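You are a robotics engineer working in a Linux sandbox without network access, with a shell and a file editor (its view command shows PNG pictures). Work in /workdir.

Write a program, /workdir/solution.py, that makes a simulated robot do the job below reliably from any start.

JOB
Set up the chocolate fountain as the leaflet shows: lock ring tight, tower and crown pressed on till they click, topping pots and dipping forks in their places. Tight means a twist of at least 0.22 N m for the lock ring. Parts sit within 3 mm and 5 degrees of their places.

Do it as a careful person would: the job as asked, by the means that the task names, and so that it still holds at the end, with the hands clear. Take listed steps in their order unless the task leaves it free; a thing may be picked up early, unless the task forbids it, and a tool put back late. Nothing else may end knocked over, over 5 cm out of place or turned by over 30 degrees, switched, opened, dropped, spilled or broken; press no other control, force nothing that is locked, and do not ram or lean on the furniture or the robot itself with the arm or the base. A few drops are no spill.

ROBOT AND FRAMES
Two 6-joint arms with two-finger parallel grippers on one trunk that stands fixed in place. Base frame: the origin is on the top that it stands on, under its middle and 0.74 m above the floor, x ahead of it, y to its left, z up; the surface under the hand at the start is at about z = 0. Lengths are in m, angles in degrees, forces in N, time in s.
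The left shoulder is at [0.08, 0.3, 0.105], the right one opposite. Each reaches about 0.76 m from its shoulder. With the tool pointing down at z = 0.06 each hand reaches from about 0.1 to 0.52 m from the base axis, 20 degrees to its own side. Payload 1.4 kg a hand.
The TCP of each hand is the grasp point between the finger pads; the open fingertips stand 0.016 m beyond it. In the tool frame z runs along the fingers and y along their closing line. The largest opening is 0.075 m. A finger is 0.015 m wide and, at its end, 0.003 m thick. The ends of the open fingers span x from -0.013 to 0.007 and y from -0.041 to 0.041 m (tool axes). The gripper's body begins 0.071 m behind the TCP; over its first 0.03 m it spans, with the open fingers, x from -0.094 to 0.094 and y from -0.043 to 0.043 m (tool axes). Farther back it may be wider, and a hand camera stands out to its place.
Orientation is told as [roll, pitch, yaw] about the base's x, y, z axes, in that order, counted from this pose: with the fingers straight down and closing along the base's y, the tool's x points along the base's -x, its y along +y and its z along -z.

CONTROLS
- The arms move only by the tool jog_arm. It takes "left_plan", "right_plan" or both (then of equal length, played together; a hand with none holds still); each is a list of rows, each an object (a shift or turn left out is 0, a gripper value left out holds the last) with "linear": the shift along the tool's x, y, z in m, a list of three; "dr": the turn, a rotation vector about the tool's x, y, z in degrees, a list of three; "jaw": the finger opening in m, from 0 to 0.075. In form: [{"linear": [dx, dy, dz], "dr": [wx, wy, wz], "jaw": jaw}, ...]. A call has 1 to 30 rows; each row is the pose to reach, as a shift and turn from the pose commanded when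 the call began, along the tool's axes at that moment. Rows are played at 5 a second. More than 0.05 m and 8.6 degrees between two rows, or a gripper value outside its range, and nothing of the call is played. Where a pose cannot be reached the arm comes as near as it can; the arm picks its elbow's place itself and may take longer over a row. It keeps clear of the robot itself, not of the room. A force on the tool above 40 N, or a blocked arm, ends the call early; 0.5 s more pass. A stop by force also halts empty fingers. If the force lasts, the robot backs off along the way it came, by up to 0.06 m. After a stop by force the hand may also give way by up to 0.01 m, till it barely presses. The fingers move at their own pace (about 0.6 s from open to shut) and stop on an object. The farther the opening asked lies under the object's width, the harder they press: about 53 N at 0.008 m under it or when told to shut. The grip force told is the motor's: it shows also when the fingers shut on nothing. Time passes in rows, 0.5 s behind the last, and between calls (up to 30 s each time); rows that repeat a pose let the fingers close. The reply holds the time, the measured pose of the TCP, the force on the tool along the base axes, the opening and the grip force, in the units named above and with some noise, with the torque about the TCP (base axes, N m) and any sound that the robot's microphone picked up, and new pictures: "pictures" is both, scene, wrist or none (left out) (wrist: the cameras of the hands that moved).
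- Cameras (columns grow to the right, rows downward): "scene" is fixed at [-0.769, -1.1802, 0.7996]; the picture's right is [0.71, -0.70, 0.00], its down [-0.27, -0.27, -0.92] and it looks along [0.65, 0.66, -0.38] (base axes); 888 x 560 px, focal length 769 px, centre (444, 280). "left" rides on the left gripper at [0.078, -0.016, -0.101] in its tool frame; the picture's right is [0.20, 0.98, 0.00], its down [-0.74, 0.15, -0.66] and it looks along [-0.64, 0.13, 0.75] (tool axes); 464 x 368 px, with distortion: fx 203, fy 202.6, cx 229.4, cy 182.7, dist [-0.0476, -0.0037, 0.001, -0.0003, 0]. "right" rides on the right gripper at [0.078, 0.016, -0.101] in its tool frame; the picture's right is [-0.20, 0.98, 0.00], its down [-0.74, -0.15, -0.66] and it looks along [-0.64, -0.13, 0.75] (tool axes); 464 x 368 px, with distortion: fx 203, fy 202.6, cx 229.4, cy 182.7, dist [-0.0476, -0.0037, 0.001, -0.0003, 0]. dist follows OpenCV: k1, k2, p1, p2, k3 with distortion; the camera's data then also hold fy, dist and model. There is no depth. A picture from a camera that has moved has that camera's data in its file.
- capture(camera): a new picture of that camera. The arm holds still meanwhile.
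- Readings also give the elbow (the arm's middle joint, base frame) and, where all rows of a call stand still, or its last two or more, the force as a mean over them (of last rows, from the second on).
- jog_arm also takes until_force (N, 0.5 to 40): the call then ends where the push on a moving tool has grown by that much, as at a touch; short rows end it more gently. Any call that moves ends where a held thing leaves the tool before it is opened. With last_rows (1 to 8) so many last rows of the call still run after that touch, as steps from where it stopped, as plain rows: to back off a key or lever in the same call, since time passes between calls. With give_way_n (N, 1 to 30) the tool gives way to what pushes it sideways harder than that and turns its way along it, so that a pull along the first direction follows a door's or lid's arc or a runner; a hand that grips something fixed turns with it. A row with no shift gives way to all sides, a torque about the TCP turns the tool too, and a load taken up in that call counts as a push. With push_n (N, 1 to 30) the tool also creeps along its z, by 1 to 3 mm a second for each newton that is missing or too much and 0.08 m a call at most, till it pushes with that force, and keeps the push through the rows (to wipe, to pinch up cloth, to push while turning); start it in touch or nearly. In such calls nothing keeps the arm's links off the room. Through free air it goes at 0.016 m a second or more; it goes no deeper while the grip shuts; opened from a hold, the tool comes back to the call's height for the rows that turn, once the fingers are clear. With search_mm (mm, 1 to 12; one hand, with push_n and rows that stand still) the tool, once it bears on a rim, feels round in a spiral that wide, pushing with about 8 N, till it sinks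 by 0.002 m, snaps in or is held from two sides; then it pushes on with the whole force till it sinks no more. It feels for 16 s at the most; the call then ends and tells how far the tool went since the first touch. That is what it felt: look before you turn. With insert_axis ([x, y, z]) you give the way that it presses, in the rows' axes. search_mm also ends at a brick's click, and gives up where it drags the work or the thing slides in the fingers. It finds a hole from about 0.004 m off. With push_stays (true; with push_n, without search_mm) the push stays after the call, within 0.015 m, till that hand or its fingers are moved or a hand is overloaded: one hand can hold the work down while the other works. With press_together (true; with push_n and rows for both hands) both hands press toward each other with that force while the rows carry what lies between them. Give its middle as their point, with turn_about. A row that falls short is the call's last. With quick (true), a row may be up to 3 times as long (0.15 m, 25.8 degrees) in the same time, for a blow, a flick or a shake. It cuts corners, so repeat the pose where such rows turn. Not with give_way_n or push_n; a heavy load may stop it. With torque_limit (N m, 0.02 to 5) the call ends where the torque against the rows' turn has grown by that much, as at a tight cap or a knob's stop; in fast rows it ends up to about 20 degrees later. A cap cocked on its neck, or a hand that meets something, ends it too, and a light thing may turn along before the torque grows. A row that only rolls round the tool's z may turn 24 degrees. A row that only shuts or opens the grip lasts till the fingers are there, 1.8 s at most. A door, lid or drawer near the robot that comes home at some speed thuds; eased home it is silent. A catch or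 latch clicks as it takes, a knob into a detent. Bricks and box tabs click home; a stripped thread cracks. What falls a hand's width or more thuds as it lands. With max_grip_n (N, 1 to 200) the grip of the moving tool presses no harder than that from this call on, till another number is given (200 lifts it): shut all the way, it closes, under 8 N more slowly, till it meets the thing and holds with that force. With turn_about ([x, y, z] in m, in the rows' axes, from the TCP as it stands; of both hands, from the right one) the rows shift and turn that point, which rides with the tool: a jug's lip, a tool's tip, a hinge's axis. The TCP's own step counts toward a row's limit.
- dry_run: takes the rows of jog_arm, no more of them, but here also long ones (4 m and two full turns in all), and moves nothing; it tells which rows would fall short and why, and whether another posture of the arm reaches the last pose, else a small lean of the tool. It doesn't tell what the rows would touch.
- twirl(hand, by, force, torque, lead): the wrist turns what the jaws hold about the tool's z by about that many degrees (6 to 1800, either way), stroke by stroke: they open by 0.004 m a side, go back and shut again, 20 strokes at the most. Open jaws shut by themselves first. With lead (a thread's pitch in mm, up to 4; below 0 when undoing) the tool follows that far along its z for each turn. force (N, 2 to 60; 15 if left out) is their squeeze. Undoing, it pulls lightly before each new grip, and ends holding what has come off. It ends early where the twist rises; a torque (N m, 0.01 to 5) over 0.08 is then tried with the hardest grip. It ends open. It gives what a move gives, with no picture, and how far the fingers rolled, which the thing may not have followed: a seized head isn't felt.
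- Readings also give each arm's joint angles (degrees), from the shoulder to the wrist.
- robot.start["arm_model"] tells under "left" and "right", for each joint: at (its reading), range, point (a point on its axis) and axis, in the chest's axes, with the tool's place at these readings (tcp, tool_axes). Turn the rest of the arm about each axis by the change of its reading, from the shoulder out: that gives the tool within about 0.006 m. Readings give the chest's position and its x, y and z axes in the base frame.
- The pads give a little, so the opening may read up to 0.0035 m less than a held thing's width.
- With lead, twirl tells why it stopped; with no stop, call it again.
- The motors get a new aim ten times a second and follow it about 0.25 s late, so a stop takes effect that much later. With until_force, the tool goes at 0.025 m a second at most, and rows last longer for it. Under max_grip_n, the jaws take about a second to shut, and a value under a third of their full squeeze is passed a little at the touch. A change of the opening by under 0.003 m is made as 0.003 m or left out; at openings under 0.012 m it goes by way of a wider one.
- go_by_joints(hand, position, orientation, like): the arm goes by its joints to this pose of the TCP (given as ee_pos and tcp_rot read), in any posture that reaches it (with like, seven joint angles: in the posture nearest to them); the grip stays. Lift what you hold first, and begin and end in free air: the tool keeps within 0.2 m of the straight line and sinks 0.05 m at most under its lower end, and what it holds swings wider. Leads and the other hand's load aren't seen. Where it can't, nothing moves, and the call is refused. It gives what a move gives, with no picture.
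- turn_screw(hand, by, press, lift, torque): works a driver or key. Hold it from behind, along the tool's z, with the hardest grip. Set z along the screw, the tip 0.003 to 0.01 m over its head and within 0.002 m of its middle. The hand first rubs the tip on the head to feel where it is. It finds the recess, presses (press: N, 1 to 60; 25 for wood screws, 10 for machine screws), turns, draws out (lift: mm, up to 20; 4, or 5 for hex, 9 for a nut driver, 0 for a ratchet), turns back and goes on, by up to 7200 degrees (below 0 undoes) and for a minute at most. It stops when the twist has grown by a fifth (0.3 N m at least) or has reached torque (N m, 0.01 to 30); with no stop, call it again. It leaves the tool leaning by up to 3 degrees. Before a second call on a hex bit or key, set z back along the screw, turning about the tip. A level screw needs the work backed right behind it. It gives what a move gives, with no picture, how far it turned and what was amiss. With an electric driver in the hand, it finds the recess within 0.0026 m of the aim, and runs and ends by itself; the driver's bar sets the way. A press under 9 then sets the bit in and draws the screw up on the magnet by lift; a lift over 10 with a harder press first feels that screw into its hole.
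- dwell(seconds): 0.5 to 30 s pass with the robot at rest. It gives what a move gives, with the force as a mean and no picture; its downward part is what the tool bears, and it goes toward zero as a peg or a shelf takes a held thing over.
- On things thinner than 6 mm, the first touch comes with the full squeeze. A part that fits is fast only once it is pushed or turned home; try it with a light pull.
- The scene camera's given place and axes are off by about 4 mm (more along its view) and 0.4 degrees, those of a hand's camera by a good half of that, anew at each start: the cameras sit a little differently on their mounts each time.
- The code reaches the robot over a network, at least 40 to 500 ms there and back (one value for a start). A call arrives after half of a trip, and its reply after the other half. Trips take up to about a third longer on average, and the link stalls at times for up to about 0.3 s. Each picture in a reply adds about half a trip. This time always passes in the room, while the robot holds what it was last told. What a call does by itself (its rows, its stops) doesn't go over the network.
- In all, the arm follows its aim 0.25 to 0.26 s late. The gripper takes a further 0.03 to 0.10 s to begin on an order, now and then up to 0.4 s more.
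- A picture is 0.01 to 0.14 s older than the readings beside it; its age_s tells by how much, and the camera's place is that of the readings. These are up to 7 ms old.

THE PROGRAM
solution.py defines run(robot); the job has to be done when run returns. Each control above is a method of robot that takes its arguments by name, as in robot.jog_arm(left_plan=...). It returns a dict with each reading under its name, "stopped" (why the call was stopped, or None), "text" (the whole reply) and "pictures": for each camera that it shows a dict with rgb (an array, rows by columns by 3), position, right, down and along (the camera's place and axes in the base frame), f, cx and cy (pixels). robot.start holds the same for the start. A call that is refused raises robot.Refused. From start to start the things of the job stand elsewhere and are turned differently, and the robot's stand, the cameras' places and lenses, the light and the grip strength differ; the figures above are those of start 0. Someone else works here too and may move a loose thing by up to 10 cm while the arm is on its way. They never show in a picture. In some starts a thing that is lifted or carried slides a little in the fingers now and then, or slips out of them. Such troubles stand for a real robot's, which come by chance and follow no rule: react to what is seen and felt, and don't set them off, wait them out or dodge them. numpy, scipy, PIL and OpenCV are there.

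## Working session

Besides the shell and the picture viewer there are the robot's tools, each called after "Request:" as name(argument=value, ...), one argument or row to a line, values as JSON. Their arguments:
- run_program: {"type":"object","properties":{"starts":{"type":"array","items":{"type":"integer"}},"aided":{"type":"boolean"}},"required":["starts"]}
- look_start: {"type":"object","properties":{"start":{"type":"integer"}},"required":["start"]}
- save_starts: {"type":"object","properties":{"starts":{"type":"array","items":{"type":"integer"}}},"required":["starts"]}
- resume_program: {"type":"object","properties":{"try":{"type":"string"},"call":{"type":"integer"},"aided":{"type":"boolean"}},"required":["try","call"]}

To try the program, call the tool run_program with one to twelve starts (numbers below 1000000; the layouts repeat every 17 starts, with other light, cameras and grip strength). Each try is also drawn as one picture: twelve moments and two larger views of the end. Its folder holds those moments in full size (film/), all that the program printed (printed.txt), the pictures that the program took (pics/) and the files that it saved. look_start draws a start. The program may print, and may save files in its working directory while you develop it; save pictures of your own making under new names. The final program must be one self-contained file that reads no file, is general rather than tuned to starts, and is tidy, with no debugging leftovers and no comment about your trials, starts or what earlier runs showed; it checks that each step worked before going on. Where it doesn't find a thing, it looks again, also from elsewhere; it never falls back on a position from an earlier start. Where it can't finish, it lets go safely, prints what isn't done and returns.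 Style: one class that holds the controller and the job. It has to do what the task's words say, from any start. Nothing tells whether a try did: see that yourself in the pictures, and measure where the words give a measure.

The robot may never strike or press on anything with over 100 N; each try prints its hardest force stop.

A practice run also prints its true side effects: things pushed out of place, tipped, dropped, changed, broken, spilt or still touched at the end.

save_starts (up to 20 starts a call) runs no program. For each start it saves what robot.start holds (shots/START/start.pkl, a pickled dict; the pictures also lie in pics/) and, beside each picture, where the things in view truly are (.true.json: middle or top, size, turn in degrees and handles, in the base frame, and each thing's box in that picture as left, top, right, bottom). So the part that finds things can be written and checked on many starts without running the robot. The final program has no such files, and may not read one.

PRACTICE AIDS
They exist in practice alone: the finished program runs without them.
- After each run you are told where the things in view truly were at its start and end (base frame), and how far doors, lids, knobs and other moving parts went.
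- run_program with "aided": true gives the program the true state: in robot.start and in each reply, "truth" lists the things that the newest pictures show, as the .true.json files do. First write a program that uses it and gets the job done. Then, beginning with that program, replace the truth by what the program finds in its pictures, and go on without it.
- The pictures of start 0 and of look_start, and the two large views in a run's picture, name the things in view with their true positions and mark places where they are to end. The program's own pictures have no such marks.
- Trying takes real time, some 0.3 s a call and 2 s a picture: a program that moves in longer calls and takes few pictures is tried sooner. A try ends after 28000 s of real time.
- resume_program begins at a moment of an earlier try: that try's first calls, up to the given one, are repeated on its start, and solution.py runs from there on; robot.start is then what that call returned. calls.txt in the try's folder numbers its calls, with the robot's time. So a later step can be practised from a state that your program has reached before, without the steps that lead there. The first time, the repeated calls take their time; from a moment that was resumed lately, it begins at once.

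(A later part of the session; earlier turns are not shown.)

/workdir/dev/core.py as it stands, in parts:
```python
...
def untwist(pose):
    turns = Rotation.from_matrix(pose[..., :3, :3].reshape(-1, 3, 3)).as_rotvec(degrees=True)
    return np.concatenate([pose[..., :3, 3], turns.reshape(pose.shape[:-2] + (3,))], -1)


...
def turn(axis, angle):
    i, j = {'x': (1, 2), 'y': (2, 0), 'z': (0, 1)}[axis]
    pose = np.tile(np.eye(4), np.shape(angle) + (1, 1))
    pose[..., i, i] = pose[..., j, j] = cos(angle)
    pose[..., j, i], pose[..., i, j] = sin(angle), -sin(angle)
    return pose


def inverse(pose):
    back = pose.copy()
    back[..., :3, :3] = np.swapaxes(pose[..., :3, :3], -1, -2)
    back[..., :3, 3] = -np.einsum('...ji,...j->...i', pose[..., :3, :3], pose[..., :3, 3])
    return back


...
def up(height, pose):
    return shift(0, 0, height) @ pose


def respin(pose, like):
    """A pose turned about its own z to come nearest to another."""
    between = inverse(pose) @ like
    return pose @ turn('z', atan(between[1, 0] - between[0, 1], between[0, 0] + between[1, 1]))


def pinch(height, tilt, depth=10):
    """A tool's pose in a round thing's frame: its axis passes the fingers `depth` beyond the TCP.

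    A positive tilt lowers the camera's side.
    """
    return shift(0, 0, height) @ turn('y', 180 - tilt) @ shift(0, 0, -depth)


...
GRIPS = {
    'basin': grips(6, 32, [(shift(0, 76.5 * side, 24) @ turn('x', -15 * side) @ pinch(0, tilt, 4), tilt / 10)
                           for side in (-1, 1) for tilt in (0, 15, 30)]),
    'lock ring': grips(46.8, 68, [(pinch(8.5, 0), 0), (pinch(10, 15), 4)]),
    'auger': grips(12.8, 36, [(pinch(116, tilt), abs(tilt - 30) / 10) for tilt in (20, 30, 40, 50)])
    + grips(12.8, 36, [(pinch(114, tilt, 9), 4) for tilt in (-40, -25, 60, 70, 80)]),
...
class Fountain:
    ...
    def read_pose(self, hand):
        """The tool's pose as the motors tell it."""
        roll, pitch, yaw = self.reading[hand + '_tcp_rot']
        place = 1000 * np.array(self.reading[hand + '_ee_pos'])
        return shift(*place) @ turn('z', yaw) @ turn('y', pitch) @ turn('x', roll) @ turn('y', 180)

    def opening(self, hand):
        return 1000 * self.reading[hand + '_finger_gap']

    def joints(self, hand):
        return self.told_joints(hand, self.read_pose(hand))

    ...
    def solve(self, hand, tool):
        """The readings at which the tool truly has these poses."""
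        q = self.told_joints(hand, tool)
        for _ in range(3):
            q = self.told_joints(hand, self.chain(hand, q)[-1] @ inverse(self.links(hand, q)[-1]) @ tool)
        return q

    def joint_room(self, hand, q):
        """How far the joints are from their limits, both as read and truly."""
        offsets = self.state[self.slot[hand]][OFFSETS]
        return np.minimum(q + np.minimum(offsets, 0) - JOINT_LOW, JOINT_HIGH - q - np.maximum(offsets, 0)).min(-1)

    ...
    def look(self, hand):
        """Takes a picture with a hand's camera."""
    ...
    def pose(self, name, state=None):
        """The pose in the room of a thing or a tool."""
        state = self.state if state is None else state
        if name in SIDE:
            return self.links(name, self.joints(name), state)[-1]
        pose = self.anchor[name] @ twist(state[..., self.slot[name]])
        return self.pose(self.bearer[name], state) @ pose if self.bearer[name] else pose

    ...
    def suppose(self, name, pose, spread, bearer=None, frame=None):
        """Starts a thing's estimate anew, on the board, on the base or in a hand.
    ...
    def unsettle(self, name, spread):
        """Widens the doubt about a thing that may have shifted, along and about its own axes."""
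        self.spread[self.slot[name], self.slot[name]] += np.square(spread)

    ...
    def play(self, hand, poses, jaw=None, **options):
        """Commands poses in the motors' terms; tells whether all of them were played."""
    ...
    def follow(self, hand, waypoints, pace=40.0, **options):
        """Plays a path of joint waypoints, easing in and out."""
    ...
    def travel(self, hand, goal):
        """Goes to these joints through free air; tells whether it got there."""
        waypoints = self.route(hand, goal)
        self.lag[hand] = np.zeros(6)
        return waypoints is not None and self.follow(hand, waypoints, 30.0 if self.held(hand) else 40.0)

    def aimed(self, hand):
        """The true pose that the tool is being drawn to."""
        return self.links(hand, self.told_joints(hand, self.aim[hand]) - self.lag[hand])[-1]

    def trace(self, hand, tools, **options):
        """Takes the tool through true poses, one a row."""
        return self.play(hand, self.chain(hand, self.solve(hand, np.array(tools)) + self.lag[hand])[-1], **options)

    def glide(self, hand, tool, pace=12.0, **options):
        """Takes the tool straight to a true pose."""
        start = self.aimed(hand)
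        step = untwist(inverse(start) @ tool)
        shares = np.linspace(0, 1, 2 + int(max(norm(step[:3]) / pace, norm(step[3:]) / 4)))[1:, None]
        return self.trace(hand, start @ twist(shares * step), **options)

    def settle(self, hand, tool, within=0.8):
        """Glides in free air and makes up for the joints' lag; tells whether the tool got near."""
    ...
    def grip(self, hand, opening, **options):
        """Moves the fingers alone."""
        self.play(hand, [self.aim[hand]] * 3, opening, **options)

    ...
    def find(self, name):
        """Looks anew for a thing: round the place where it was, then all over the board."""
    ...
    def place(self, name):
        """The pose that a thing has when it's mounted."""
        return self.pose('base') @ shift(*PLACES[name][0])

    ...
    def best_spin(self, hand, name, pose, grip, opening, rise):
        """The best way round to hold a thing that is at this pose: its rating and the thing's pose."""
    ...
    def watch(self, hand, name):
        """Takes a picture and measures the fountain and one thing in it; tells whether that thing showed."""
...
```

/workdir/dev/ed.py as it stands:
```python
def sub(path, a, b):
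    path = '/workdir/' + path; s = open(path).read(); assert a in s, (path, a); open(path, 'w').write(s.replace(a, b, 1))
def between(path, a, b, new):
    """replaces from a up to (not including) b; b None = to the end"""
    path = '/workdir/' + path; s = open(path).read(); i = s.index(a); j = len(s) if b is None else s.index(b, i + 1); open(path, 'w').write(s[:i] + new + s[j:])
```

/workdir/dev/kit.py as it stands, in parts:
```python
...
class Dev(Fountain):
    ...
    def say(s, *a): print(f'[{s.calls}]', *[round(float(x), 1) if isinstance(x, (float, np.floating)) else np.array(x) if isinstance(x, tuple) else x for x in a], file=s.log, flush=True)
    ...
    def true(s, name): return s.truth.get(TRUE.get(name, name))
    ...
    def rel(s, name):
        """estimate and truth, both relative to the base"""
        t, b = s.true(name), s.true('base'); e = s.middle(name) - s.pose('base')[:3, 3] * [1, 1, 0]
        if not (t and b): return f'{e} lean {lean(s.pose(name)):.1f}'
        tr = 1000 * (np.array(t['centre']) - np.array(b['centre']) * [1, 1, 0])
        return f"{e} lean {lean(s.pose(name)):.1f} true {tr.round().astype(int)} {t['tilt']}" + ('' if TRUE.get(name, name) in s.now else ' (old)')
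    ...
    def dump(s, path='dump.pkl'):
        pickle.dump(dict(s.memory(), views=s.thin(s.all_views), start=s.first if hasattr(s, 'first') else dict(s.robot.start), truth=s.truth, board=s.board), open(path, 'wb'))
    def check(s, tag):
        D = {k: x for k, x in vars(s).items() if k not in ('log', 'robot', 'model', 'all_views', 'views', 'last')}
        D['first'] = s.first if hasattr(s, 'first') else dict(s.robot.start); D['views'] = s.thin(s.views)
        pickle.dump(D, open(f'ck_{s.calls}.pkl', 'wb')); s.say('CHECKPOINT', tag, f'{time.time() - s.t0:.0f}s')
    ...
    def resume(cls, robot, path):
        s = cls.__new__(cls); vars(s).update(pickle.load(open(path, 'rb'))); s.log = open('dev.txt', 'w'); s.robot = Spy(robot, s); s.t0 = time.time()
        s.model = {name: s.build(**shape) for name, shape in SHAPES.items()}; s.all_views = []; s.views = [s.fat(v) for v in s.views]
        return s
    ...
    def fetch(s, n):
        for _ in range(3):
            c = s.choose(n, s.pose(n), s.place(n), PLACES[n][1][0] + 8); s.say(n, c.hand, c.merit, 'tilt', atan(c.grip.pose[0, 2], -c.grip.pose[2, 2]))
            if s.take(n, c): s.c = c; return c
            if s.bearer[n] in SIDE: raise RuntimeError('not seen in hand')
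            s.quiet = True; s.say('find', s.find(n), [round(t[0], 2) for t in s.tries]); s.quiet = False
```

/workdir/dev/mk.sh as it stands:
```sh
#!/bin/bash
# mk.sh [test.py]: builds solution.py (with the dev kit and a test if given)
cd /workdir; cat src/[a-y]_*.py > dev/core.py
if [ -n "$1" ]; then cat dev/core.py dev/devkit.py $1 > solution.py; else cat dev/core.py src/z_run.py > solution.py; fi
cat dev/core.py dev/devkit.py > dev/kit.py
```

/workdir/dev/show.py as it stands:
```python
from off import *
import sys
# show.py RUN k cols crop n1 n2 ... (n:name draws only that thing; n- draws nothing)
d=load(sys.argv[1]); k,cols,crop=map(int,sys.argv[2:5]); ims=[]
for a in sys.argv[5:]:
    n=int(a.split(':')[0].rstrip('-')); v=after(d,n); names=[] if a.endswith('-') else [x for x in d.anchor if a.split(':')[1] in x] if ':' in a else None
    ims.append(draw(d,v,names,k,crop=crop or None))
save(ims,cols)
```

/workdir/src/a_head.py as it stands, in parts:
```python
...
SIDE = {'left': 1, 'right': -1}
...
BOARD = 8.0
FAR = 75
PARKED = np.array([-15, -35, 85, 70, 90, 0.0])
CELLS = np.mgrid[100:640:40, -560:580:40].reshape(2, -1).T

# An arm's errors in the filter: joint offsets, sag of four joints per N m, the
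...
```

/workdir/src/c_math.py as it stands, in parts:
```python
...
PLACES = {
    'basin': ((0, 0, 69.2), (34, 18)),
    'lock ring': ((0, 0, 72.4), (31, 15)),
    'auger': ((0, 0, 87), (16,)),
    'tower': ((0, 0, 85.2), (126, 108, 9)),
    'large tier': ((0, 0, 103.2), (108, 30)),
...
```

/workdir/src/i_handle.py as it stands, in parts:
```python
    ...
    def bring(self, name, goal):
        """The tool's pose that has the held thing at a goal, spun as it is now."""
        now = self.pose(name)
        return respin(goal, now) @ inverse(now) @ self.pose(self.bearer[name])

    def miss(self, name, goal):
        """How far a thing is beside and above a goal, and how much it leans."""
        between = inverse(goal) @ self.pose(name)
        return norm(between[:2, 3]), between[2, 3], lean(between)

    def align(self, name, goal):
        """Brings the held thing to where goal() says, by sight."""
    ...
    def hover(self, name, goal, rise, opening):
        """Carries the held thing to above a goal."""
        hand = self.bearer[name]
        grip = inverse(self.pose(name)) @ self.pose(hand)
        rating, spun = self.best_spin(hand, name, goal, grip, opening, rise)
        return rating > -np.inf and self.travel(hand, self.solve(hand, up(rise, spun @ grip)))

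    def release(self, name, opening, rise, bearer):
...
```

Request:
resume_program(
  try="018_start0",
  call=136,
  aided=true,
)

```text
start 0: the program ran to its end; ended at 443 s after 44 calls; force stops 0; side effects: cf ring is still touched; picture: runs/019_start0/film.png
truly, at the start (base frame, m): fountain base middle [0.227, 0.022, 0.06], turned -105.0 degrees; fountain basin middle [0.277, 0.324, 0.023], turned 47.0 degrees; auger middle [0.41, -0.105, 0.07], turned -90.0 degrees; large tier middle [0.295, -0.225, 0.023], turned -90.0 degrees; medium tier middle [0.34, -0.346, 0.022], turned -90.0 degrees; small tier middle [0.405, -0.267, 0.021], turned -90.0 degrees; pink topping pot middle [0.483, 0.308, 0.024], turned -54.0 degrees; white topping pot middle [0.523, 0.441, 0.022], turned 40.0 degrees; red dipping fork middle [0.482, -0.372, 0.066], turned -90.0 degrees; teal dipping fork middle [0.482, -0.288, 0.066], turned -90.0 degrees; yellow dipping fork middle [0.482, -0.33, 0.066], turned -90.0 degrees; lock ring middle [0.47, 0.173, 0.019], turned -101.0 degrees; fountain tower middle [0.458, -0.152, 0.029], turned 97.0 degrees; fountain crown middle [0.438, 0.049, 0.019], turned 37.0 degrees; fork holder middle [0.482, -0.33, 0.023], turned 0.0 degrees; pink t-shirt middle [0.316, -0.529, 0.032], its own corners (two of the hem, then the upper outer ends) [[0.32, -0.608, 0.001], [0.312, -0.536, 0.001], [0.414, -0.48, 0.001], [0.239, -0.584, 0.001]], the middle of its top edge [0.338, -0.445, 0.005], 20% lying open
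truly, at the end (base frame, m): fountain base middle [0.227, 0.022, 0.06], turned -105.0 degrees; fountain basin middle [0.228, 0.023, 0.093], turned -25.0 degrees; auger middle [0.409, -0.105, 0.07], turned -90.0 degrees; large tier middle [0.295, -0.225, 0.023], turned -90.0 degrees; medium tier middle [0.34, -0.346, 0.022], turned -90.0 degrees; small tier middle [0.405, -0.267, 0.021], turned -90.0 degrees; white topping pot middle [0.524, 0.441, 0.022], turned 40.0 degrees; red dipping fork middle [0.482, -0.372, 0.066], turned -90.0 degrees; teal dipping fork middle [0.482, -0.288, 0.066], turned -90.0 degrees; yellow dipping fork middle [0.482, -0.33, 0.066], turned -90.0 degrees; lock ring middle [0.227, 0.022, 0.095], turned -3.0 degrees; fountain tower middle [0.433, -0.153, 0.028], turned 175.0 degrees; fountain crown middle [0.438, 0.049, 0.019], turned 37.0 degrees; fountain board middle [0.345, 0.03, 0.012], turned -90.0 degrees; leaflet middle [0.627, 0.03, 0.133], turned -90.0 degrees; pink t-shirt middle [0.316, -0.529, 0.032], its own corners (two of the hem, then the upper outer ends) [[0.32, -0.608, 0.001], [0.312, -0.536, 0.001], [0.414, -0.48, 0.001], [0.239, -0.584, 0.001]], the middle of its top edge [0.338, -0.445, 0.005], 20% lying open
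```

```bash
cd /workdir && dev/log | grep -v dwell
```

```text
/workdir/runs/019_start0
[141] CHECKPOINT held 12s
[144] 0 [1.2 -0.4 -0.5 0.1 -0.2 -0.1] [0.02, -0.08, -0.01] [-1.04, 1.03, 0.17] 47.0 0.1 -25.0 -105.0 [0.227, 0.022, 0.06]
[147] 2 [1.2 -0.2 -0.4 0.1 -0.2 1.4] [0.19, -0.13, 0.06] [-0.65, 0.1, 0.42] 45.0 0.1 -25.0 -105.0 [0.227, 0.022, 0.06]
[150] 4 [1.2 -0.3 -0.2 0.1 0.1 3.3] [0.09, -0.12, 0.04] [-0.89, 0.88, -0.02] 43.0 0.1 -25.0 -105.0 [0.227, 0.022, 0.06]
[153] 6 [1.1 -0.4 -0.1 -0. 0.1 5. ] [0.04, -0.05, 0.08] [-1.43, 0.71, -0.04] 41.0 0.1 -25.0 -105.0 [0.227, 0.022, 0.06]
[156] 8 [1.1 -0.3 -0.1 0.1 0. 6.8] [0.08, -0.08, 0.07] [-0.98, 0.37, -0.1] 40.0 0.1 -25.0 -105.0 [0.227, 0.022, 0.06]
[159] 10 [1. -0. -0.1 0.2 -0.1 9. ] [0.13, -0.16, 0.06] [-1.02, 0.57, 0.27] 37.0 0.1 -25.0 -105.0 [0.227, 0.022, 0.06]
[162] 13 [1.1 0. -0.1 0.2 -0.2 12.2] [0.12, -0.16, 0.07] [-1.33, 0.49, 0.33] 34.0 0.1 -25.0 -105.0 [0.227, 0.022, 0.06]
[165] 16 [1.1 -0.2 -0.2 0.1 -0.2 15.1] [0.05, -0.07, 0.06] [-0.99, 0.47, 0.04] 31.0 0.1 -25.0 -105.0 [0.227, 0.022, 0.06]
[168] 20 [1. 0.1 -0.2 0. 0. 19.1] [-0.02, -0.18, 0.03] [-1.55, 1.11, 0.05] 27.0 0.1 -25.0 -105.0 [0.227, 0.022, 0.06]
[171] 25 [1.1 -0.3 -0.1 -0. 0.1 24. ] [0.01, -0.11, 0.06] [-0.78, 0.28, 0.42] 22.0 0.1 -25.0 -105.0 [0.227, 0.022, 0.06]
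[174] 30 [0.9 0. -0.1 0.1 0.2 29.2] [0.05, -0.22, 0.04] [-0.54, -0.49, 0.69] 17.0 0.1 -25.0 -105.0 [0.227, 0.022, 0.06]
[177] 40 [0.6 0.2 0.1 0.1 0.3 39. ] [0.03, -0.25, 0.04] [-0.34, -0.56, 0.76] 7.0 0.1 -25.0 -105.0 [0.227, 0.022, 0.06]
[180] 50 [0.4 0.3 0.2 0. 0.2 49.1] [0.0, -0.3, 0.08] [-0.87, -0.87, 0.7] -3.0 0.1 -25.0 -105.0 [0.227, 0.022, 0.06]
```

```bash
cd /workdir/dev && cat > x5.py <<'E'
def run(robot):
    d = Dev.resume(robot, '/workdir/runs/019_start0/ck_141.pkl'); h = 'left'; n = 'lock ring'; g = GRIPS[n][0].pose; tight = False
    try:
        for stroke in range(5):
            d.grip(h, 62); d.unsettle(n, (0, 0, 1, 0, 0, 0)); d.watch(h, n)
            P = d.pose(n) @ turn('z', np.arange(0, 360, 5.)); P = P[np.argmin(abs(d.solve(h, P @ g)[:, 5] - 95))]
            d.follow(h, [d.solve(h, up(12, d.pose(h))), d.solve(h, up(12, P @ g))]); d.settle(h, P @ g); d.grip(h, 0); d.check('held'); out = []
            for a in range(10, 200, 10):
                d.glide(h, up(-a / 180, P) @ turn('z', -a) @ g); m = d.reading[h + '_moment'][2]; out.append(m)
                if m > 0.2: tight = True; break
            d.say(out)
            if tight: break
        for a in range(a, a + 40, 2):
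            d.glide(h, up(-a / 180, P) @ turn('z', -a) @ g); r = d.last; d.look(h)
            d.say(a, untwist(inverse(P @ g) @ d.pose(h))[5], r['left_moment'], r['left_force'], d.true(n)['yaw'], d.true(n)['centre'][2] * 1000, d.true('basin')['yaw'], d.true('base')['yaw'], d.true('base')['centre'])
    finally: d.dump()
E
./mk.sh dev/x5.py
```

```text
(no output)
```

Request:
resume_program(
  try="019_start0",
  call=141,
  aided=true,
)

```text
start 0: the program ran to its end; ended at 580 s after 127 calls; force stops 0; side effects: cf ring is still touched; picture: runs/020_start0/film.png
truly, at the start (base frame, m): fountain base middle [0.227, 0.022, 0.06], turned -105.0 degrees; fountain basin middle [0.277, 0.324, 0.023], turned 47.0 degrees; auger middle [0.41, -0.105, 0.07], turned -90.0 degrees; large tier middle [0.295, -0.225, 0.023], turned -90.0 degrees; medium tier middle [0.34, -0.346, 0.022], turned -90.0 degrees; small tier middle [0.405, -0.267, 0.021], turned -90.0 degrees; pink topping pot middle [0.483, 0.308, 0.024], turned -54.0 degrees; white topping pot middle [0.523, 0.441, 0.022], turned 40.0 degrees; red dipping fork middle [0.482, -0.372, 0.066], turned -90.0 degrees; teal dipping fork middle [0.482, -0.288, 0.066], turned -90.0 degrees; yellow dipping fork middle [0.482, -0.33, 0.066], turned -90.0 degrees; lock ring middle [0.47, 0.173, 0.019], turned -101.0 degrees; fountain tower middle [0.458, -0.152, 0.029], turned 97.0 degrees; fountain crown middle [0.438, 0.049, 0.019], turned 37.0 degrees; fork holder middle [0.482, -0.33, 0.023], turned 0.0 degrees; pink t-shirt middle [0.316, -0.529, 0.032], its own corners (two of the hem, then the upper outer ends) [[0.32, -0.608, 0.001], [0.312, -0.536, 0.001], [0.414, -0.48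, 0.001], [0.239, -0.584, 0.001]], the middle of its top edge [0.338, -0.445, 0.005], 20% lying open
truly, at the end (base frame, m): fountain base middle [0.227, 0.023, 0.06], turned -106.0 degrees; fountain basin middle [0.228, 0.024, 0.093], turned -26.0 degrees; auger middle [0.409, -0.105, 0.07], turned -90.0 degrees; large tier middle [0.295, -0.225, 0.023], turned -90.0 degrees; medium tier middle [0.34, -0.346, 0.022], turned -90.0 degrees; small tier middle [0.405, -0.267, 0.021], turned -90.0 degrees; pink topping pot middle [0.483, 0.308, 0.024], turned -54.0 degrees; white topping pot middle [0.525, 0.441, 0.022], turned 40.0 degrees; red dipping fork middle [0.482, -0.372, 0.066], turned -90.0 degrees; teal dipping fork middle [0.482, -0.288, 0.066], turned -90.0 degrees; yellow dipping fork middle [0.482, -0.33, 0.066], turned -90.0 degrees; lock ring middle [0.227, 0.023, 0.092], turned -168.0 degrees; fountain tower middle [0.433, -0.153, 0.028], turned 175.0 degrees; fountain crown middle [0.438, 0.049, 0.019], turned 37.0 degrees; fountain board middle [0.345, 0.03, 0.012], turned -90.0 degrees; leaflet middle [0.627, 0.03, 0.133], turned -90.0 degrees
```

```bash
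cd /workdir && dev/log | grep -v dwell
```

```text
/workdir/runs/020_start0
[143] l lock ring: ok 0.70 n230 s1 [0.2 0.9 94.3] lean 0.3 true [0 0 95] 0
[147] CHECKPOINT held 13s
[166] [0.06, 0.06, 0.05, 0.06, 0.03, 0.02, 0.07, 0.09, 0.09, 0.09, 0.08, 0.03, 0.0, 0.01, 0.04, 0.06, 0.03, 0.06, 0.08]
[168] l lock ring: ok 0.57 n244 s2 [0.2 0.8 94. ] lean 0.3 true [0 0 94] 0
[168] l base: NO 0.37 n201 s2 [0. 0. 59.5] lean 0.0 true [0 0 60] 0
[173] CHECKPOINT held 119s
[192] [0.07, 0.04, 0.04, 0.07, 0.05, 0.06, 0.03, 0.1, 0.08, 0.07, 0.08, 0.06, 0.1, 0.07, 0.06, 0.03, 0.04, 0.03, 0.07]
[194] l lock ring: ok 0.51 n228 s3 [0.2 0.8 92.6] lean 0.3 true [0 0 93] 0
[198] CHECKPOINT held 246s
[217] [0.06, 0.03, 0.05, 0.04, 0.01, 0.06, 0.06, 0.04, 0.07, 0.04, 0.03, 0.05, 0.02, 0.04, 0.03, 0.08, 0.04, 0.07, 0.04]
[219] l lock ring: ok 0.51 n232 s5 [0.2 0.8 91.7] lean 0.2 true [0 0 92] 0
[223] CHECKPOINT held 383s
[228] [0.03, 0.05, 0.09, 0.13, 0.47]
[230] 50 45.9 [0.12, 0.06, 0.51] [-2.2, 0.0, 0.6] -151.0 92.0 -25.0 -105.0 [0.227, 0.022, 0.06]
[232] 52 47.6 [-0.24, -0.08, 0.64] [-2.1, 0.6, -0.5] -153.0 92.0 -25.0 -105.0 [0.227, 0.022, 0.06]
[234] 54 49.0 [0.19, -0.03, 0.65] [0.9, -2.8, 1.1] -154.0 92.0 -25.0 -105.0 [0.227, 0.022, 0.06]
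[236] 56 50.5 [0.01, 0.01, 0.76] [-1.3, 1.2, -0.3] -154.0 92.0 -25.0 -105.0 [0.227, 0.022, 0.06]
[238] 58 52.7 [-0.08, -0.08, 0.69] [-3.2, 3.2, -0.6] -154.0 92.0 -25.0 -105.0 [0.227, 0.022, 0.06]
[240] 60 55.6 [0.49, 0.04, 0.45] [0.3, -1.3, 1.4] -155.0 92.0 -25.0 -105.0 [0.227, 0.022, 0.06]
[242] 62 57.6 [0.34, -0.02, 0.45] [-0.7, -0.3, -0.7] -156.0 92.0 -25.0 -106.0 [0.227, 0.022, 0.06]
[244] 64 60.9 [0.21, 0.02, 0.24] [-0.9, -0.7, 2.0] -156.0 92.0 -25.0 -106.0 [0.227, 0.023, 0.06]
[246] 66 62.3 [0.17, 0.05, 0.41] [-0.7, -0.1, 0.4] -156.0 92.0 -25.0 -106.0 [0.227, 0.023, 0.06]
[248] 68 63.5 [-0.07, -0.07, 0.5] [-1.8, 1.1, 0.4] -157.0 92.0 -25.0 -106.0 [0.227, 0.023, 0.06]
[250] 70 65.1 [0.0, 0.0, 0.61] [0.1, -0.6, 0.9] -158.0 92.0 -25.0 -106.0 [0.227, 0.023, 0.06]
[252] 72 66.8 [-0.24, -0.11, 0.75] [-2.5, 5.2, -1.3] -160.0 92.0 -25.0 -106.0 [0.227, 0.023, 0.06]
[254] 74 68.0 [0.23, 0.01, 0.78] [-0.8, 0.5, 0.4] -161.0 92.0 -25.0 -106.0 [0.227, 0.023, 0.06]
[256] 76 69.4 [0.29, -0.01, 0.81] [-1.2, 0.9, 0.0] -161.0 92.0 -25.0 -106.0 [0.227, 0.023, 0.06]
[258] 78 71.5 [-0.38, 0.13, 0.85] [-2.0, 4.7, -0.2] -161.0 92.0 -25.0 -106.0 [0.227, 0.023, 0.06]
[260] 80 73.1 [0.6, -0.01, 0.81] [-0.6, -1.5, 0.9] -163.0 92.0 -26.0 -106.0 [0.227, 0.023, 0.06]
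[262] 82 75.5 [0.28, 0.14, 0.79] [-1.1, 0.5, 0.8] -165.0 92.0 -26.0 -106.0 [0.227, 0.023, 0.06]
[264] 84 77.2 [0.33, 0.1, 0.84] [2.0, -1.4, 1.8] -166.0 92.0 -26.0 -106.0 [0.227, 0.023, 0.06]
[266] 86 78.1 [0.33, -0.13, 1.06] [0.7, -2.1, 1.6] -167.0 92.0 -26.0 -106.0 [0.227, 0.023, 0.06]
[268] 88 79.5 [0.42, -0.09, 1.12] [-1.1, -0.7, -0.2] -168.0 92.0 -26.0 -106.0 [0.227, 0.023, 0.06]
```

```bash
cd /workdir/dev && python - <<'E'
from ed import *
sub('src/c_math.py', "'basin': ((0, 0, 69.2), (34, 18)),", "'basin': ((0, 0, 70), (33, 17)),")
sub('src/c_math.py', "'lock ring': ((0, 0, 72.4), (31, 15)),", "'lock ring': ((0, 0, 73), (30, 14)),")
E
cat >> ../src/i_handle.py <<'E'

    def twist_ring(self, hand, angle, **options):
        """Turns the gripped lock ring along its thread, clockwise for a positive angle."""
        axis, angles = self.pose('lock ring'), np.linspace(0, angle, 2 + int(abs(angle) / 7))[1:]
        turned = axis @ up(-PITCH * angles / 360, turn('z', -angles)) @ inverse(axis)
        return self.trace(hand, turned @ self.aimed(hand), **options)

    def tighten(self, hand):
        """Screws the lock ring down in strokes till it is tight on the basin."""
        name, grip = 'lock ring', GRIPS['lock ring'][0]
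        for _ in range(14):
            tools = self.pose(name) @ turn('z', np.arange(0, 360, 5.0)) @ grip.pose
            q = self.solve(hand, tools)
            start = np.argmax(np.where(self.joint_room(hand, q) > 5, SIDE[hand] * q[:, 5], -np.inf))
            self.jaw[hand] = grip.opening
            back = SIDE[hand] * (q[start, 5] - self.joints(hand)[5])
            self.twist_ring(hand, -back)
            self.settle(hand, tools[start], 1.2)
            self.grip(hand, 0)
            free = self.twist_ring(hand, 200, torque_limit=0.25)
            torque = self.reading[hand + '_moment'][2]
            self.say('stroke', free, torque, self.joints(hand))
            for _ in range(0 if free else 8):
                if torque > TIGHT:
                    break
                self.twist_ring(hand, 3)
                torque = self.reading[hand + '_moment'][2]
                self.say('creep', torque)
            self.glide(hand, self.pose(hand))
            self.grip(hand, grip.opening)
            self.unsettle(name, (0.2, 0.2, 1, 0.2, 0.2, 0))
            self.unsettle('base', (0.5, 0.5, 0, 0, 0, 0.5))
            if not self.watch(hand, name):
                return False
            if torque > TIGHT:
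                return self.miss(name, self.place(name))[1] < 2.5
        return False
E
python - <<'E'
from ed import *
sub('src/a_head.py', "FAR = 75\n", "FAR = 75\nPITCH = 2.0\nTIGHT = 0.5\n")
E
cat > x5.py <<'E'
def run(robot):
    d = Dev.resume(robot, '/workdir/runs/020_start0/ck_198.pkl'); h = 'left'; n = 'lock ring'
    try:
        d.grip(h, 68); d.say('tight', d.tighten(h), d.miss(n, d.place(n)), d.true(n)); d.glide(h, up(40, d.pose(h))); d.check('ring')
        n = 'auger'; gates = PLACES[n][1]
        c = d.fetch(n); h = c.hand; d.check('taken')
        d.say('hover', d.hover(n, d.place(n), gates[0] + 15, c.grip.opening))
        for g in gates: d.say(d.align(n, lambda: up(g + 5, d.place(n))))
        d.check('above')
        d.glide(h, d.bring(n, up(-4, d.place(n))), 5); d.say('down', d.miss(n, d.place(n)), d.reading[h + '_force'])
        d.watch(h, n); d.check('on')
        d.say('rel', d.release(n, c.grip.opening, 30, 'base'), d.miss(n, d.place(n))); d.check(n)
    finally: d.dump()
E
./mk.sh dev/x5.py
```

```text
(no output)
```

Request:
resume_program(
  try="020_start0",
  call=198,
  aided=true,
)

```text
start 0: the program ran to its end; ended at 587 s after 57 calls; force stops 0; side effects: none; picture: runs/021_start0/film.png
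truly, at the start (base frame, m): fountain base middle [0.227, 0.022, 0.06], turned -105.0 degrees; fountain basin middle [0.277, 0.324, 0.023], turned 47.0 degrees; auger middle [0.41, -0.105, 0.07], turned -90.0 degrees; large tier middle [0.295, -0.225, 0.023], turned -90.0 degrees; medium tier middle [0.34, -0.346, 0.022], turned -90.0 degrees; small tier middle [0.405, -0.267, 0.021], turned -90.0 degrees; pink topping pot middle [0.483, 0.308, 0.024], turned -54.0 degrees; white topping pot middle [0.523, 0.441, 0.022], turned 40.0 degrees; red dipping fork middle [0.482, -0.372, 0.066], turned -90.0 degrees; teal dipping fork middle [0.482, -0.288, 0.066], turned -90.0 degrees; yellow dipping fork middle [0.482, -0.33, 0.066], turned -90.0 degrees; lock ring middle [0.47, 0.173, 0.019], turned -101.0 degrees; fountain tower middle [0.458, -0.152, 0.029], turned 97.0 degrees; fountain crown middle [0.438, 0.049, 0.019], turned 37.0 degrees; fork holder middle [0.482, -0.33, 0.023], turned 0.0 degrees; pink t-shirt middle [0.316, -0.529, 0.032], its own corners (two of the hem, then the upper outer ends) [[0.32, -0.608, 0.001], [0.312, -0.536, 0.001], [0.414, -0.48, 0.001], [0.239, -0.584, 0.001]], the middle of its top edge [0.338, -0.445, 0.005], 20% lying open
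truly, at the end (base frame, m): fountain base middle [0.227, 0.022, 0.06], turned -105.0 degrees; fountain basin middle [0.228, 0.023, 0.093], turned -25.0 degrees; auger middle [0.227, 0.022, 0.158], turned -98.0 degrees; large tier middle [0.295, -0.225, 0.023], turned -90.0 degrees; medium tier middle [0.34, -0.346, 0.022], turned -90.0 degrees; small tier middle [0.405, -0.267, 0.021], turned -90.0 degrees; pink topping pot middle [0.483, 0.308, 0.024], turned -54.0 degrees; white topping pot middle [0.524, 0.441, 0.022], turned 40.0 degrees; red dipping fork middle [0.482, -0.372, 0.066], turned -90.0 degrees; teal dipping fork middle [0.482, -0.288, 0.066], turned -90.0 degrees; yellow dipping fork middle [0.482, -0.33, 0.066], turned -90.0 degrees; lock ring middle [0.227, 0.022, 0.092], turned -152.0 degrees; fountain tower middle [0.433, -0.153, 0.028], turned 175.0 degrees; fountain crown middle [0.438, 0.049, 0.019], turned 37.0 degrees; fountain board middle [0.345, 0.03, 0.012], turned -90.0 degrees; pink t-shirt middle [0.316, -0.529, 0.032], its own corners (two of the hem, then the upper outer ends) [[0.32, -0.608, 0.001], [0.312, -0.536, 0.001], [0.414, -0.48, 0.001], [0.239, -0.584, 0.001]], the middle of its top edge [0.338, -0.445, 0.005], 20% lying open
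```

```bash
cd /workdir && dev/log
```

```text
/workdir/runs/021_start0
[204] stroke True 0.1 [63.4 15.3 93. 75. 89.2 -75.4]
[207] l lock ring: ok 0.56 n233 s1 [0.2 0.9 92.1] lean 0.2 true [0 0 92] 0
[212] !! jog_arm stopped in row 3 (left hand): the torque grew by the amount asked; the commanded pose is now the measured one {'stopped in row 3 (left hand)': 'the torque grew by the amount asked; the commanded pose is now the measured one'}
[212] stroke False -0.2 [49.3 11.5 97.7 74.7 90.4 102.5]
[213] creep 0.2
[214] creep 0.4
[215] creep 0.4
[216] creep 0.5
[219] l lock ring: ok 0.69 n234 s0 [0.3 0.9 91.8] lean 0.2 true [0 0 92] 0
[219] tight True [1. -0.5 0.2] {'name': 'lock ring', 'centre': [0.227, 0.022, 0.092], 'size': [0.047, 0.047, 0.022], 'yaw': -152.0, 'tilt': 0, 'foot_top_z': [0.081, 0.103]}
[220] CHECKPOINT ring 103s
[220] auger left 22.9 tilt 40.0
[222] l auger: ok 0.61 n219 s5 [184.8 -128.8 69.3] lean 0.5 true [182 -127 70] 0
[226] l auger: ok 0.67 n252 s7 [184.2 -129. 69.3] lean 0.5 true [182 -127 70] 0
[231] gap 10.9 12.8 53.3 [1.3, -2.0, 0.3] [-1. -0.5 -0.8 -0.1 -0.2 0.2]
[234] l auger: ok 0.60 n261 s0 [184.4 -129.3 116.2] lean 1.1 true [182 -127 116] 0
[234] CHECKPOINT taken 130s
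[235] hover True
[240] l auger: ok 0.54 n256 s2 [-0.7 0.7 178.4] lean 0.3 true [-2 2 179] 1
[240] align 1.1 0.4 0.4 [-1. 0.5 178.4] lean 0.4 true [-2 2 179] 1
[245] l auger: ok 0.54 n266 s1 [0.4 0.6 178.6] lean 0.2 true [-1 3 179] 1
[245] align 1.1 0.6 0.2 [0.5 0.7 178.6] lean 0.2 true [-1 3 179] 1
[249] l auger: ok 0.51 n261 s0 [-0. -0. 177.9] lean 0.2 true [-1 2 178] 1
[249] align 0.1 -0.1 0.2 [-0. 0.1 177.9] lean 0.2 true [-1 2 178] 1
[249] True
[249] CHECKPOINT above 160s
[250] down [3.2 0.3 0.9] [1.5, -0.4, 3.2]
[251] l auger: ok 0.57 n252 s1 [0.9 -1.9 157.3] lean 0.9 true [0 0 158] 0
[251] CHECKPOINT on 166s
[255] l auger: ok 0.66 n240 s0 [0.7 -2.1 157. ] lean 0.5 true [0 0 158] 0
[255] rel True [2.6 -0.1 0.5]
[255] CHECKPOINT auger 175s
```

```bash
cd /workdir/dev && cat > x5.py <<'E'
def run(robot):
    d = Dev.resume(robot, '/workdir/runs/021_start0/ck_255.pkl')
    try:
        d.suppose('auger', respin(d.place('auger'), d.pose('auger')), (.3, .3, .5, .5, .5, 5), 'base')
        n = 'tower'; gates = PLACES[n][1]
        d.quiet = True; d.say('find', d.find(n), [round(t[0], 2) for t in d.tries], d.rel(n), d.pose(n)[:3, 2], d.true(n)); d.quiet = False; d.check('found')
        c = d.fetch(n); h = c.hand; d.check('taken')
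        d.say('hover', d.hover(n, d.place(n), gates[0] + 15, c.grip.opening))
        for g in gates: d.say(d.align(n, lambda: up(g + 5, d.place(n)))); d.check('above')
        d.glide(h, d.bring(n, up(-4, d.place(n))), 5); d.say('down', d.miss(n, d.place(n)), d.reading[h + '_force'])
        d.watch(h, n); d.check('on')
    finally: d.dump()
E
./mk.sh dev/x5.py
```

```text
(no output)
```

Request:
resume_program(
  try="021_start0",
  call=255,
  aided=true,
)

```text
start 0: the program ran to its end; ended at 694 s after 64 calls; force stops 0; side effects: cf tower is still touched; picture: runs/022_start0/film.png
truly, at the start (base frame, m): fountain base middle [0.227, 0.022, 0.06], turned -105.0 degrees; fountain basin middle [0.277, 0.324, 0.023], turned 47.0 degrees; auger middle [0.41, -0.105, 0.07], turned -90.0 degrees; large tier middle [0.295, -0.225, 0.023], turned -90.0 degrees; medium tier middle [0.34, -0.346, 0.022], turned -90.0 degrees; small tier middle [0.405, -0.267, 0.021], turned -90.0 degrees; pink topping pot middle [0.483, 0.308, 0.024], turned -54.0 degrees; white topping pot middle [0.523, 0.441, 0.022], turned 40.0 degrees; red dipping fork middle [0.482, -0.372, 0.066], turned -90.0 degrees; teal dipping fork middle [0.482, -0.288, 0.066], turned -90.0 degrees; yellow dipping fork middle [0.482, -0.33, 0.066], turned -90.0 degrees; lock ring middle [0.47, 0.173, 0.019], turned -101.0 degrees; fountain tower middle [0.458, -0.152, 0.029], turned 97.0 degrees; fountain crown middle [0.438, 0.049, 0.019], turned 37.0 degrees; fork holder middle [0.482, -0.33, 0.023], turned 0.0 degrees; pink t-shirt middle [0.316, -0.529, 0.032], its own corners (two of the hem, then the upper outer ends) [[0.32, -0.608, 0.001], [0.312, -0.536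, 0.001], [0.414, -0.48, 0.001], [0.239, -0.584, 0.001]], the middle of its top edge [0.338, -0.445, 0.005], 20% lying open
truly, at the end (base frame, m): fountain base middle [0.227, 0.022, 0.06], turned -105.0 degrees; fountain basin middle [0.228, 0.023, 0.093], turned -25.0 degrees; auger middle [0.227, 0.023, 0.158], turned -98.0 degrees; large tier middle [0.295, -0.225, 0.023], turned -90.0 degrees; medium tier middle [0.34, -0.346, 0.022], turned -90.0 degrees; small tier middle [0.405, -0.267, 0.021], turned -90.0 degrees; white topping pot middle [0.524, 0.441, 0.022], turned 40.0 degrees; red dipping fork middle [0.482, -0.372, 0.066], turned -90.0 degrees; teal dipping fork middle [0.482, -0.288, 0.066], turned -90.0 degrees; yellow dipping fork middle [0.482, -0.33, 0.066], turned -90.0 degrees; lock ring middle [0.227, 0.022, 0.092], turned -152.0 degrees; fountain tower middle [0.228, 0.024, 0.157], turned 172.0 degrees; fountain crown middle [0.438, 0.049, 0.019], turned 37.0 degrees; fountain board middle [0.345, 0.03, 0.012], turned -90.0 degrees; leaflet middle [0.627, 0.03, 0.133], turned -90.0 degrees; red checked napkin middle [0.343, 0.563, 0.02], its own corners [[0.238, 0.586, 0.001], [0.293, 0.512, 0.001], [0.304, 0.483, 0.001], [0.455, 0.633, 0.001]], 26% lying open
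```

```bash
cd /workdir && W=400 dev/log
```

```text
/workdir/runs/022_start0
[268] find True [0.63, 0.34, 0.34, 0.63, 0.36, 0.3, 0.35, 0.39, 0.28, 0.33, 0.33, 0.3, 0.31, 0.34, 0.61, 0.29, 0.32, 0.2, 0.23, 0.33, 0.24] [206.3 -176.6 27.9] lean 93.0 true [206 -175 28] 95 [0.1 1. -0.1] {'name': 'fountain tower', 'centre': [0.433, -0.153, 0.028], 'size': [0.046, 0.046, 0.12], 'yaw': 175.0, 'tilt': 95, 'foot_top_z': [-0.005, 0.061]}
[268] CHECKPOINT found 49s
[268] tower right 15.9 tilt 85.0
[270] r tower: ok 0.84 n253 s1 [206.1 -178.6 26.8] lean 94.0 true [206 -175 28] 95
[275] r tower: ok 0.85 n285 s2 [205.4 -177.4 28.2] lean 94.3 true [206 -175 28] 95
[281] gap 34.7 36 52.4 [-0.5, -0.3, -0.7] [-0.8 0.6 -0.6 -0.3 -0.3 0.2]
[284] r tower: ok 0.87 n227 s0 [205.1 -176.3 74.4] lean 93.9 true [206 -173 74] 94
[284] CHECKPOINT taken 90s
[285] hover True
[290] r tower: ok 0.62 n229 s4 [-0.1 1.1 285.8] lean 0.3 true [1 3 285] 1
[290] align 1.1 1.6 0.3 [-0.1 1.1 285.8] lean 0.3 true [1 3 285] 1
[295] r tower: ok 0.59 n223 s1 [1. -0.3 284.1] lean 0.1 true [2 2 283] 1
[295] align 1.2 -0.1 0.1 [1. -0.3 284.1] lean 0.1 true [2 2 283] 1
[300] r tower: ok 0.59 n224 s1 [-0.7 0.3 284.7] lean 0.2 true [1 2 284] 1
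[300] align 0.9 0.5 0.2 [-0.7 0.3 284.7] lean 0.2 true [1 2 284] 1
[300] True
[300] CHECKPOINT above 123s
[303] r tower: ok 0.69 n229 s1 [-0.1 -0.4 266. ] lean 0.4 true [1 2 265] 1
[303] align 0.9 -0.2 0.4 [-0.1 -0.4 266. ] lean 0.4 true [1 2 265] 1
[308] r tower: ok 0.63 n228 s0 [-0.2 -0.1 266.1] lean 0.0 true [1 2 265] 1
[308] align 0.2 -0.1 0.0 [-0.2 -0.1 266.1] lean 0.0 true [1 2 265] 1
[308] True
[308] CHECKPOINT above 137s
[313] r tower: ok 0.67 n229 s1 [0.5 -0.1 167.1] lean 0.1 true [1 3 166] 1
[313] align 1.3 -0.3 0.4 [1. 1. 166.9] lean 0.4 true [1 3 166] 1
[317] r tower: ok 0.68 n225 s0 [0. -0.2 166.8] lean 0.1 true [0 2 166] 0
[317] align 0.3 -0.5 0.2 [-0.1 -0.2 166.7] lean 0.2 true [0 2 166] 0
[317] True
[317] CHECKPOINT above 162s
[318] down [2.6 4.3 1.5] [0.2, -0.4, 1.8]
[319] r tower: ok 0.54 n189 s19 [0.5 1.6 158.4] lean 0.4 true [1 2 157] 2
[319] CHECKPOINT on 167s
```

```bash
cd /workdir/dev && python show.py 022 2 2 0 308 317
```

```text
(no output)
```

View /workdir/v/a.png

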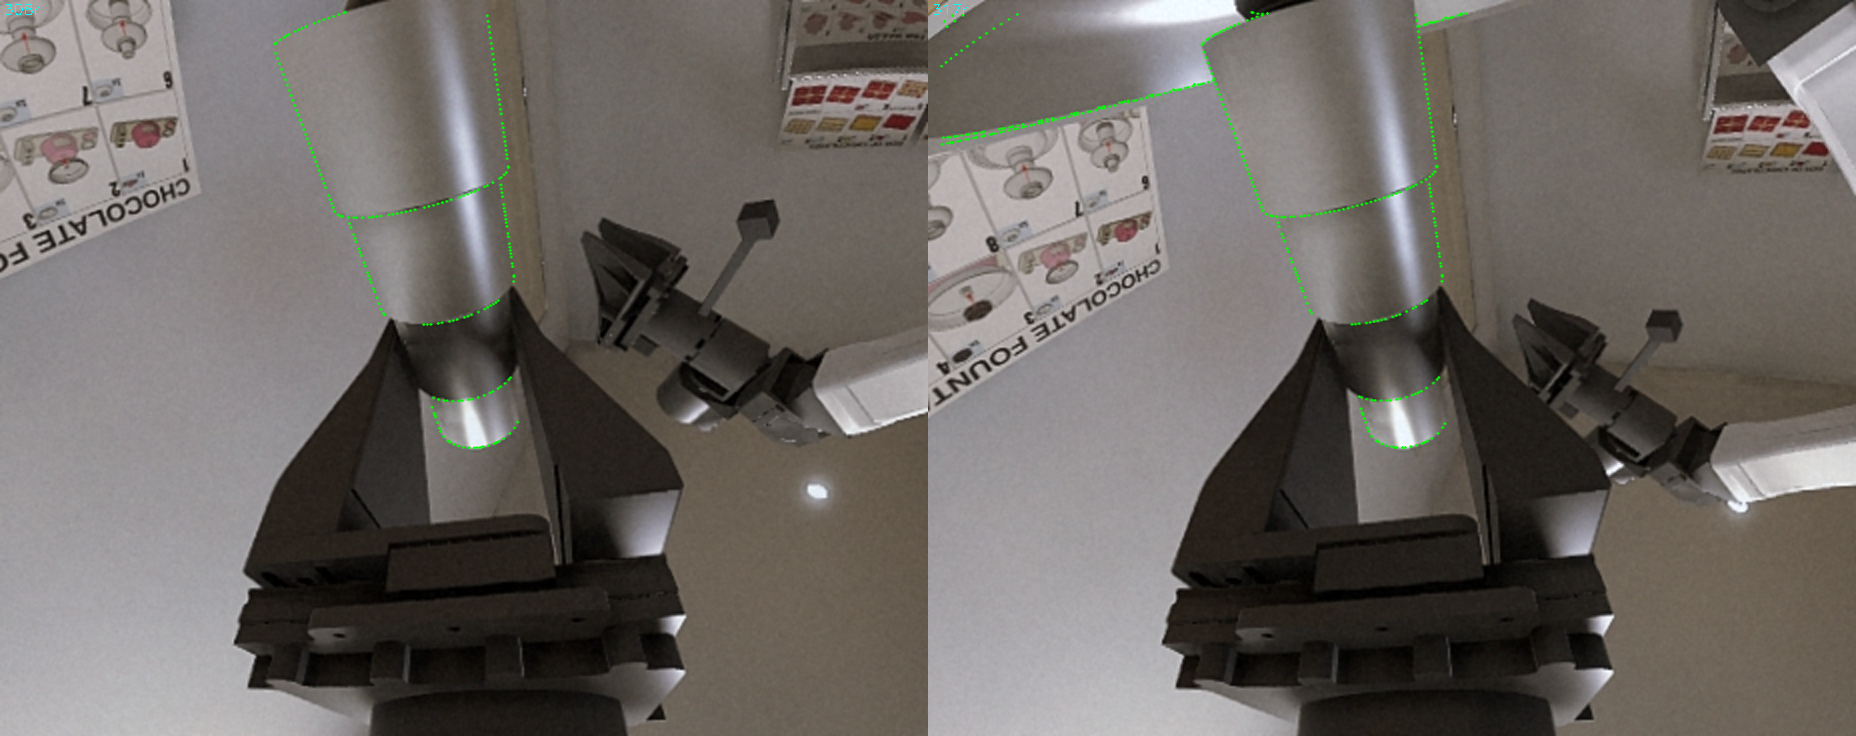

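```bash
cd /workdir/dev && cat > x5.py <<'E'
def run(robot):
    d = Dev.resume(robot, '/workdir/runs/022_start0/ck_319.pkl'); n = 'tower'; h = 'right'
    try:
        d.say('rel', d.release(n, 60, 60, 'base'), d.miss(n, d.place(n)))
        g = pinch(106, 20); r, P = d.best_spin(h, n, d.pose(n), g, 56, 30); d.say(r)
        d.say(d.travel(h, d.solve(h, up(30, P @ g)))); d.watch(h, n)
        d.settle(h, respin(d.pose(n), P) @ g); d.watch(h, n); d.grip(h, 0); d.say(d.opening(h)); d.check('gripped')
        T = d.pose(h)
        for f in (8, 14, 20, 26):
            d.play(h, [d.aim[h]] * 10, push_n=f, insert_axis=(-d.aim[h][2, :3]).tolist()); r = d.last
            d.say(f, r['right_force'], r['right_moment'], d.pose(h)[:3, 3] - T[:3, 3], untwist(inverse(T) @ d.pose(h))[3:], r['time_s'], [l for l in r['text'].split('\n') if not l.startswith(('right_', 'left_', 'chest', 'time'))])
            d.aim[h] = d.read_pose(h); d.watch(h, n)
        d.check('pressed')
    finally: d.dump()
E
./mk.sh dev/x5.py
```

```text
(no output)
```

Request:
resume_program(
  try="022_start0",
  call=319,
  aided=true,
)

```text
start 0: the program ran to its end; ended at 726 s after 18 calls; force stops 0; side effects: cf tower is still touched; picture: runs/023_start0/film.png
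truly, at the start (base frame, m): fountain base middle [0.227, 0.022, 0.06], turned -105.0 degrees; fountain basin middle [0.277, 0.324, 0.023], turned 47.0 degrees; auger middle [0.41, -0.105, 0.07], turned -90.0 degrees; large tier middle [0.295, -0.225, 0.023], turned -90.0 degrees; medium tier middle [0.34, -0.346, 0.022], turned -90.0 degrees; small tier middle [0.405, -0.267, 0.021], turned -90.0 degrees; pink topping pot middle [0.483, 0.308, 0.024], turned -54.0 degrees; white topping pot middle [0.523, 0.441, 0.022], turned 40.0 degrees; red dipping fork middle [0.482, -0.372, 0.066], turned -90.0 degrees; teal dipping fork middle [0.482, -0.288, 0.066], turned -90.0 degrees; yellow dipping fork middle [0.482, -0.33, 0.066], turned -90.0 degrees; lock ring middle [0.47, 0.173, 0.019], turned -101.0 degrees; fountain tower middle [0.458, -0.152, 0.029], turned 97.0 degrees; fountain crown middle [0.438, 0.049, 0.019], turned 37.0 degrees; fork holder middle [0.482, -0.33, 0.023], turned 0.0 degrees; pink t-shirt middle [0.316, -0.529, 0.032], its own corners (two of the hem, then the upper outer ends) [[0.32, -0.608, 0.001], [0.312, -0.536, 0.001], [0.414, -0.48, 0.001], [0.239, -0.584, 0.001]], the middle of its top edge [0.338, -0.445, 0.005], 20% lying open
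truly, at the end (base frame, m): fountain base middle [0.227, 0.023, 0.059], turned -105.0 degrees; fountain basin middle [0.228, 0.024, 0.093], turned -25.0 degrees; auger middle [0.227, 0.023, 0.158], turned -99.0 degrees; large tier middle [0.295, -0.225, 0.023], turned -90.0 degrees; medium tier middle [0.34, -0.346, 0.022], turned -90.0 degrees; small tier middle [0.405, -0.267, 0.021], turned -90.0 degrees; pink topping pot middle [0.483, 0.308, 0.024], turned -54.0 degrees; white topping pot middle [0.525, 0.441, 0.022], turned 40.0 degrees; red dipping fork middle [0.482, -0.372, 0.066], turned -90.0 degrees; teal dipping fork middle [0.482, -0.288, 0.066], turned -90.0 degrees; yellow dipping fork middle [0.482, -0.33, 0.066], turned -90.0 degrees; lock ring middle [0.227, 0.023, 0.092], turned -152.0 degrees; fountain tower middle [0.227, 0.023, 0.155], turned 173.0 degrees; fountain crown middle [0.438, 0.049, 0.019], turned 37.0 degrees; fountain board middle [0.345, 0.03, 0.012], turned -90.0 degrees; leaflet middle [0.627, 0.03, 0.133], turned -90.0 degrees
```

```bash
cd /workdir && W=600 dev/log
```

```text
/workdir/runs/023_start0
[323] r tower: ok 0.63 n155 s5 [0.2 -0.7 156. ] lean 1.7 true [0 0 156] 0
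[323] rel True [2.1 2.9 1.7]
[323] -inf
[324] True
[325] r tower: ok 0.66 n369 s16 [0.2 -0.5 155.7] lean 1.1 true [0 0 156] 0
[328] r tower: ok 0.66 n393 s10 [-0.3 0.1 155. ] lean 0.9 true [0 0 156] 0
[329] 29.8
[329] CHECKPOINT gripped 26s
[330] 8 [0.0, -0.8, 7.8] [-0.05, 0.09, -0.05] [-0.2 0. -1.1] [0.2 -2.6 -0. ] 713.2 ["right joints allow a turn about the tool's z of: [130.0, -110.0]"]
[331] r tower: ok 0.66 n328 s4 [-0.4 0.3 154.8] lean 0.9 true [-1 1 156] 1
[332] 14 [-1.1, -1.5, 13.1] [-0.15, 0.17, -0.05] [0.1 1.4 -2.3] [0.4 -5.5 -0. ] 717.3 ["right joints allow a turn about the tool's z of: [130.0, -110.0]"]
[333] r tower: ok 0.61 n337 s6 [-0.6 0.5 154.8] lean 0.9 true [0 2 156] 1
[333] r auger: NO 0.31 n32 s1 [-0.1 0.2 157.1] lean 0.6 true [0 1 158] 0
[334] !! jog_arm None {'heard': 'snap'}
[334] 20 [-2.0, -4.7, 18.9] [-0.02, 0.46, 0.04] [0.7 0.8 -4.1] [0.4 -8.2 0.3] 721.1 ["right joints allow a turn about the tool's z of: [130.0, -110.0]", 'heard: snap']
[335] r tower: ok 0.66 n325 s10 [-0.7 0.7 154.8] lean 0.8 true [0 1 155] 0
[335] r auger: NO 0.41 n29 s0 [-0.1 0.2 157.2] lean 0.6 true [0 1 158] 0
[336] 26 [-2.6, -7.7, 23.9] [0.12, 0.44, 0.05] [1.3 1.2 -8.8] [0.6 -10.8 0.2] 725.1 ["right joints allow a turn about the tool's z of: [130.0, -110.0]"]
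[337] r tower: NO 0.29 n326 s2 [-0.7 0.6 154.9] lean 0.8 true [0 0 155] 0
[337] r basin: NO 0.34 n300 s22 [0.6 1.7 93.3] lean 0.5 true [1 1 93] 0
[337] r auger: NO 0.13 n28 s0 [-0.1 0.2 157.2] lean 0.6 true [0 0 158] 0
[337] r lock ring: NO 0.31 n80 s2 [0.1 0.9 91.8] lean 0.6 true [0 0 92] 0
[337] CHECKPOINT pressed 84s
```

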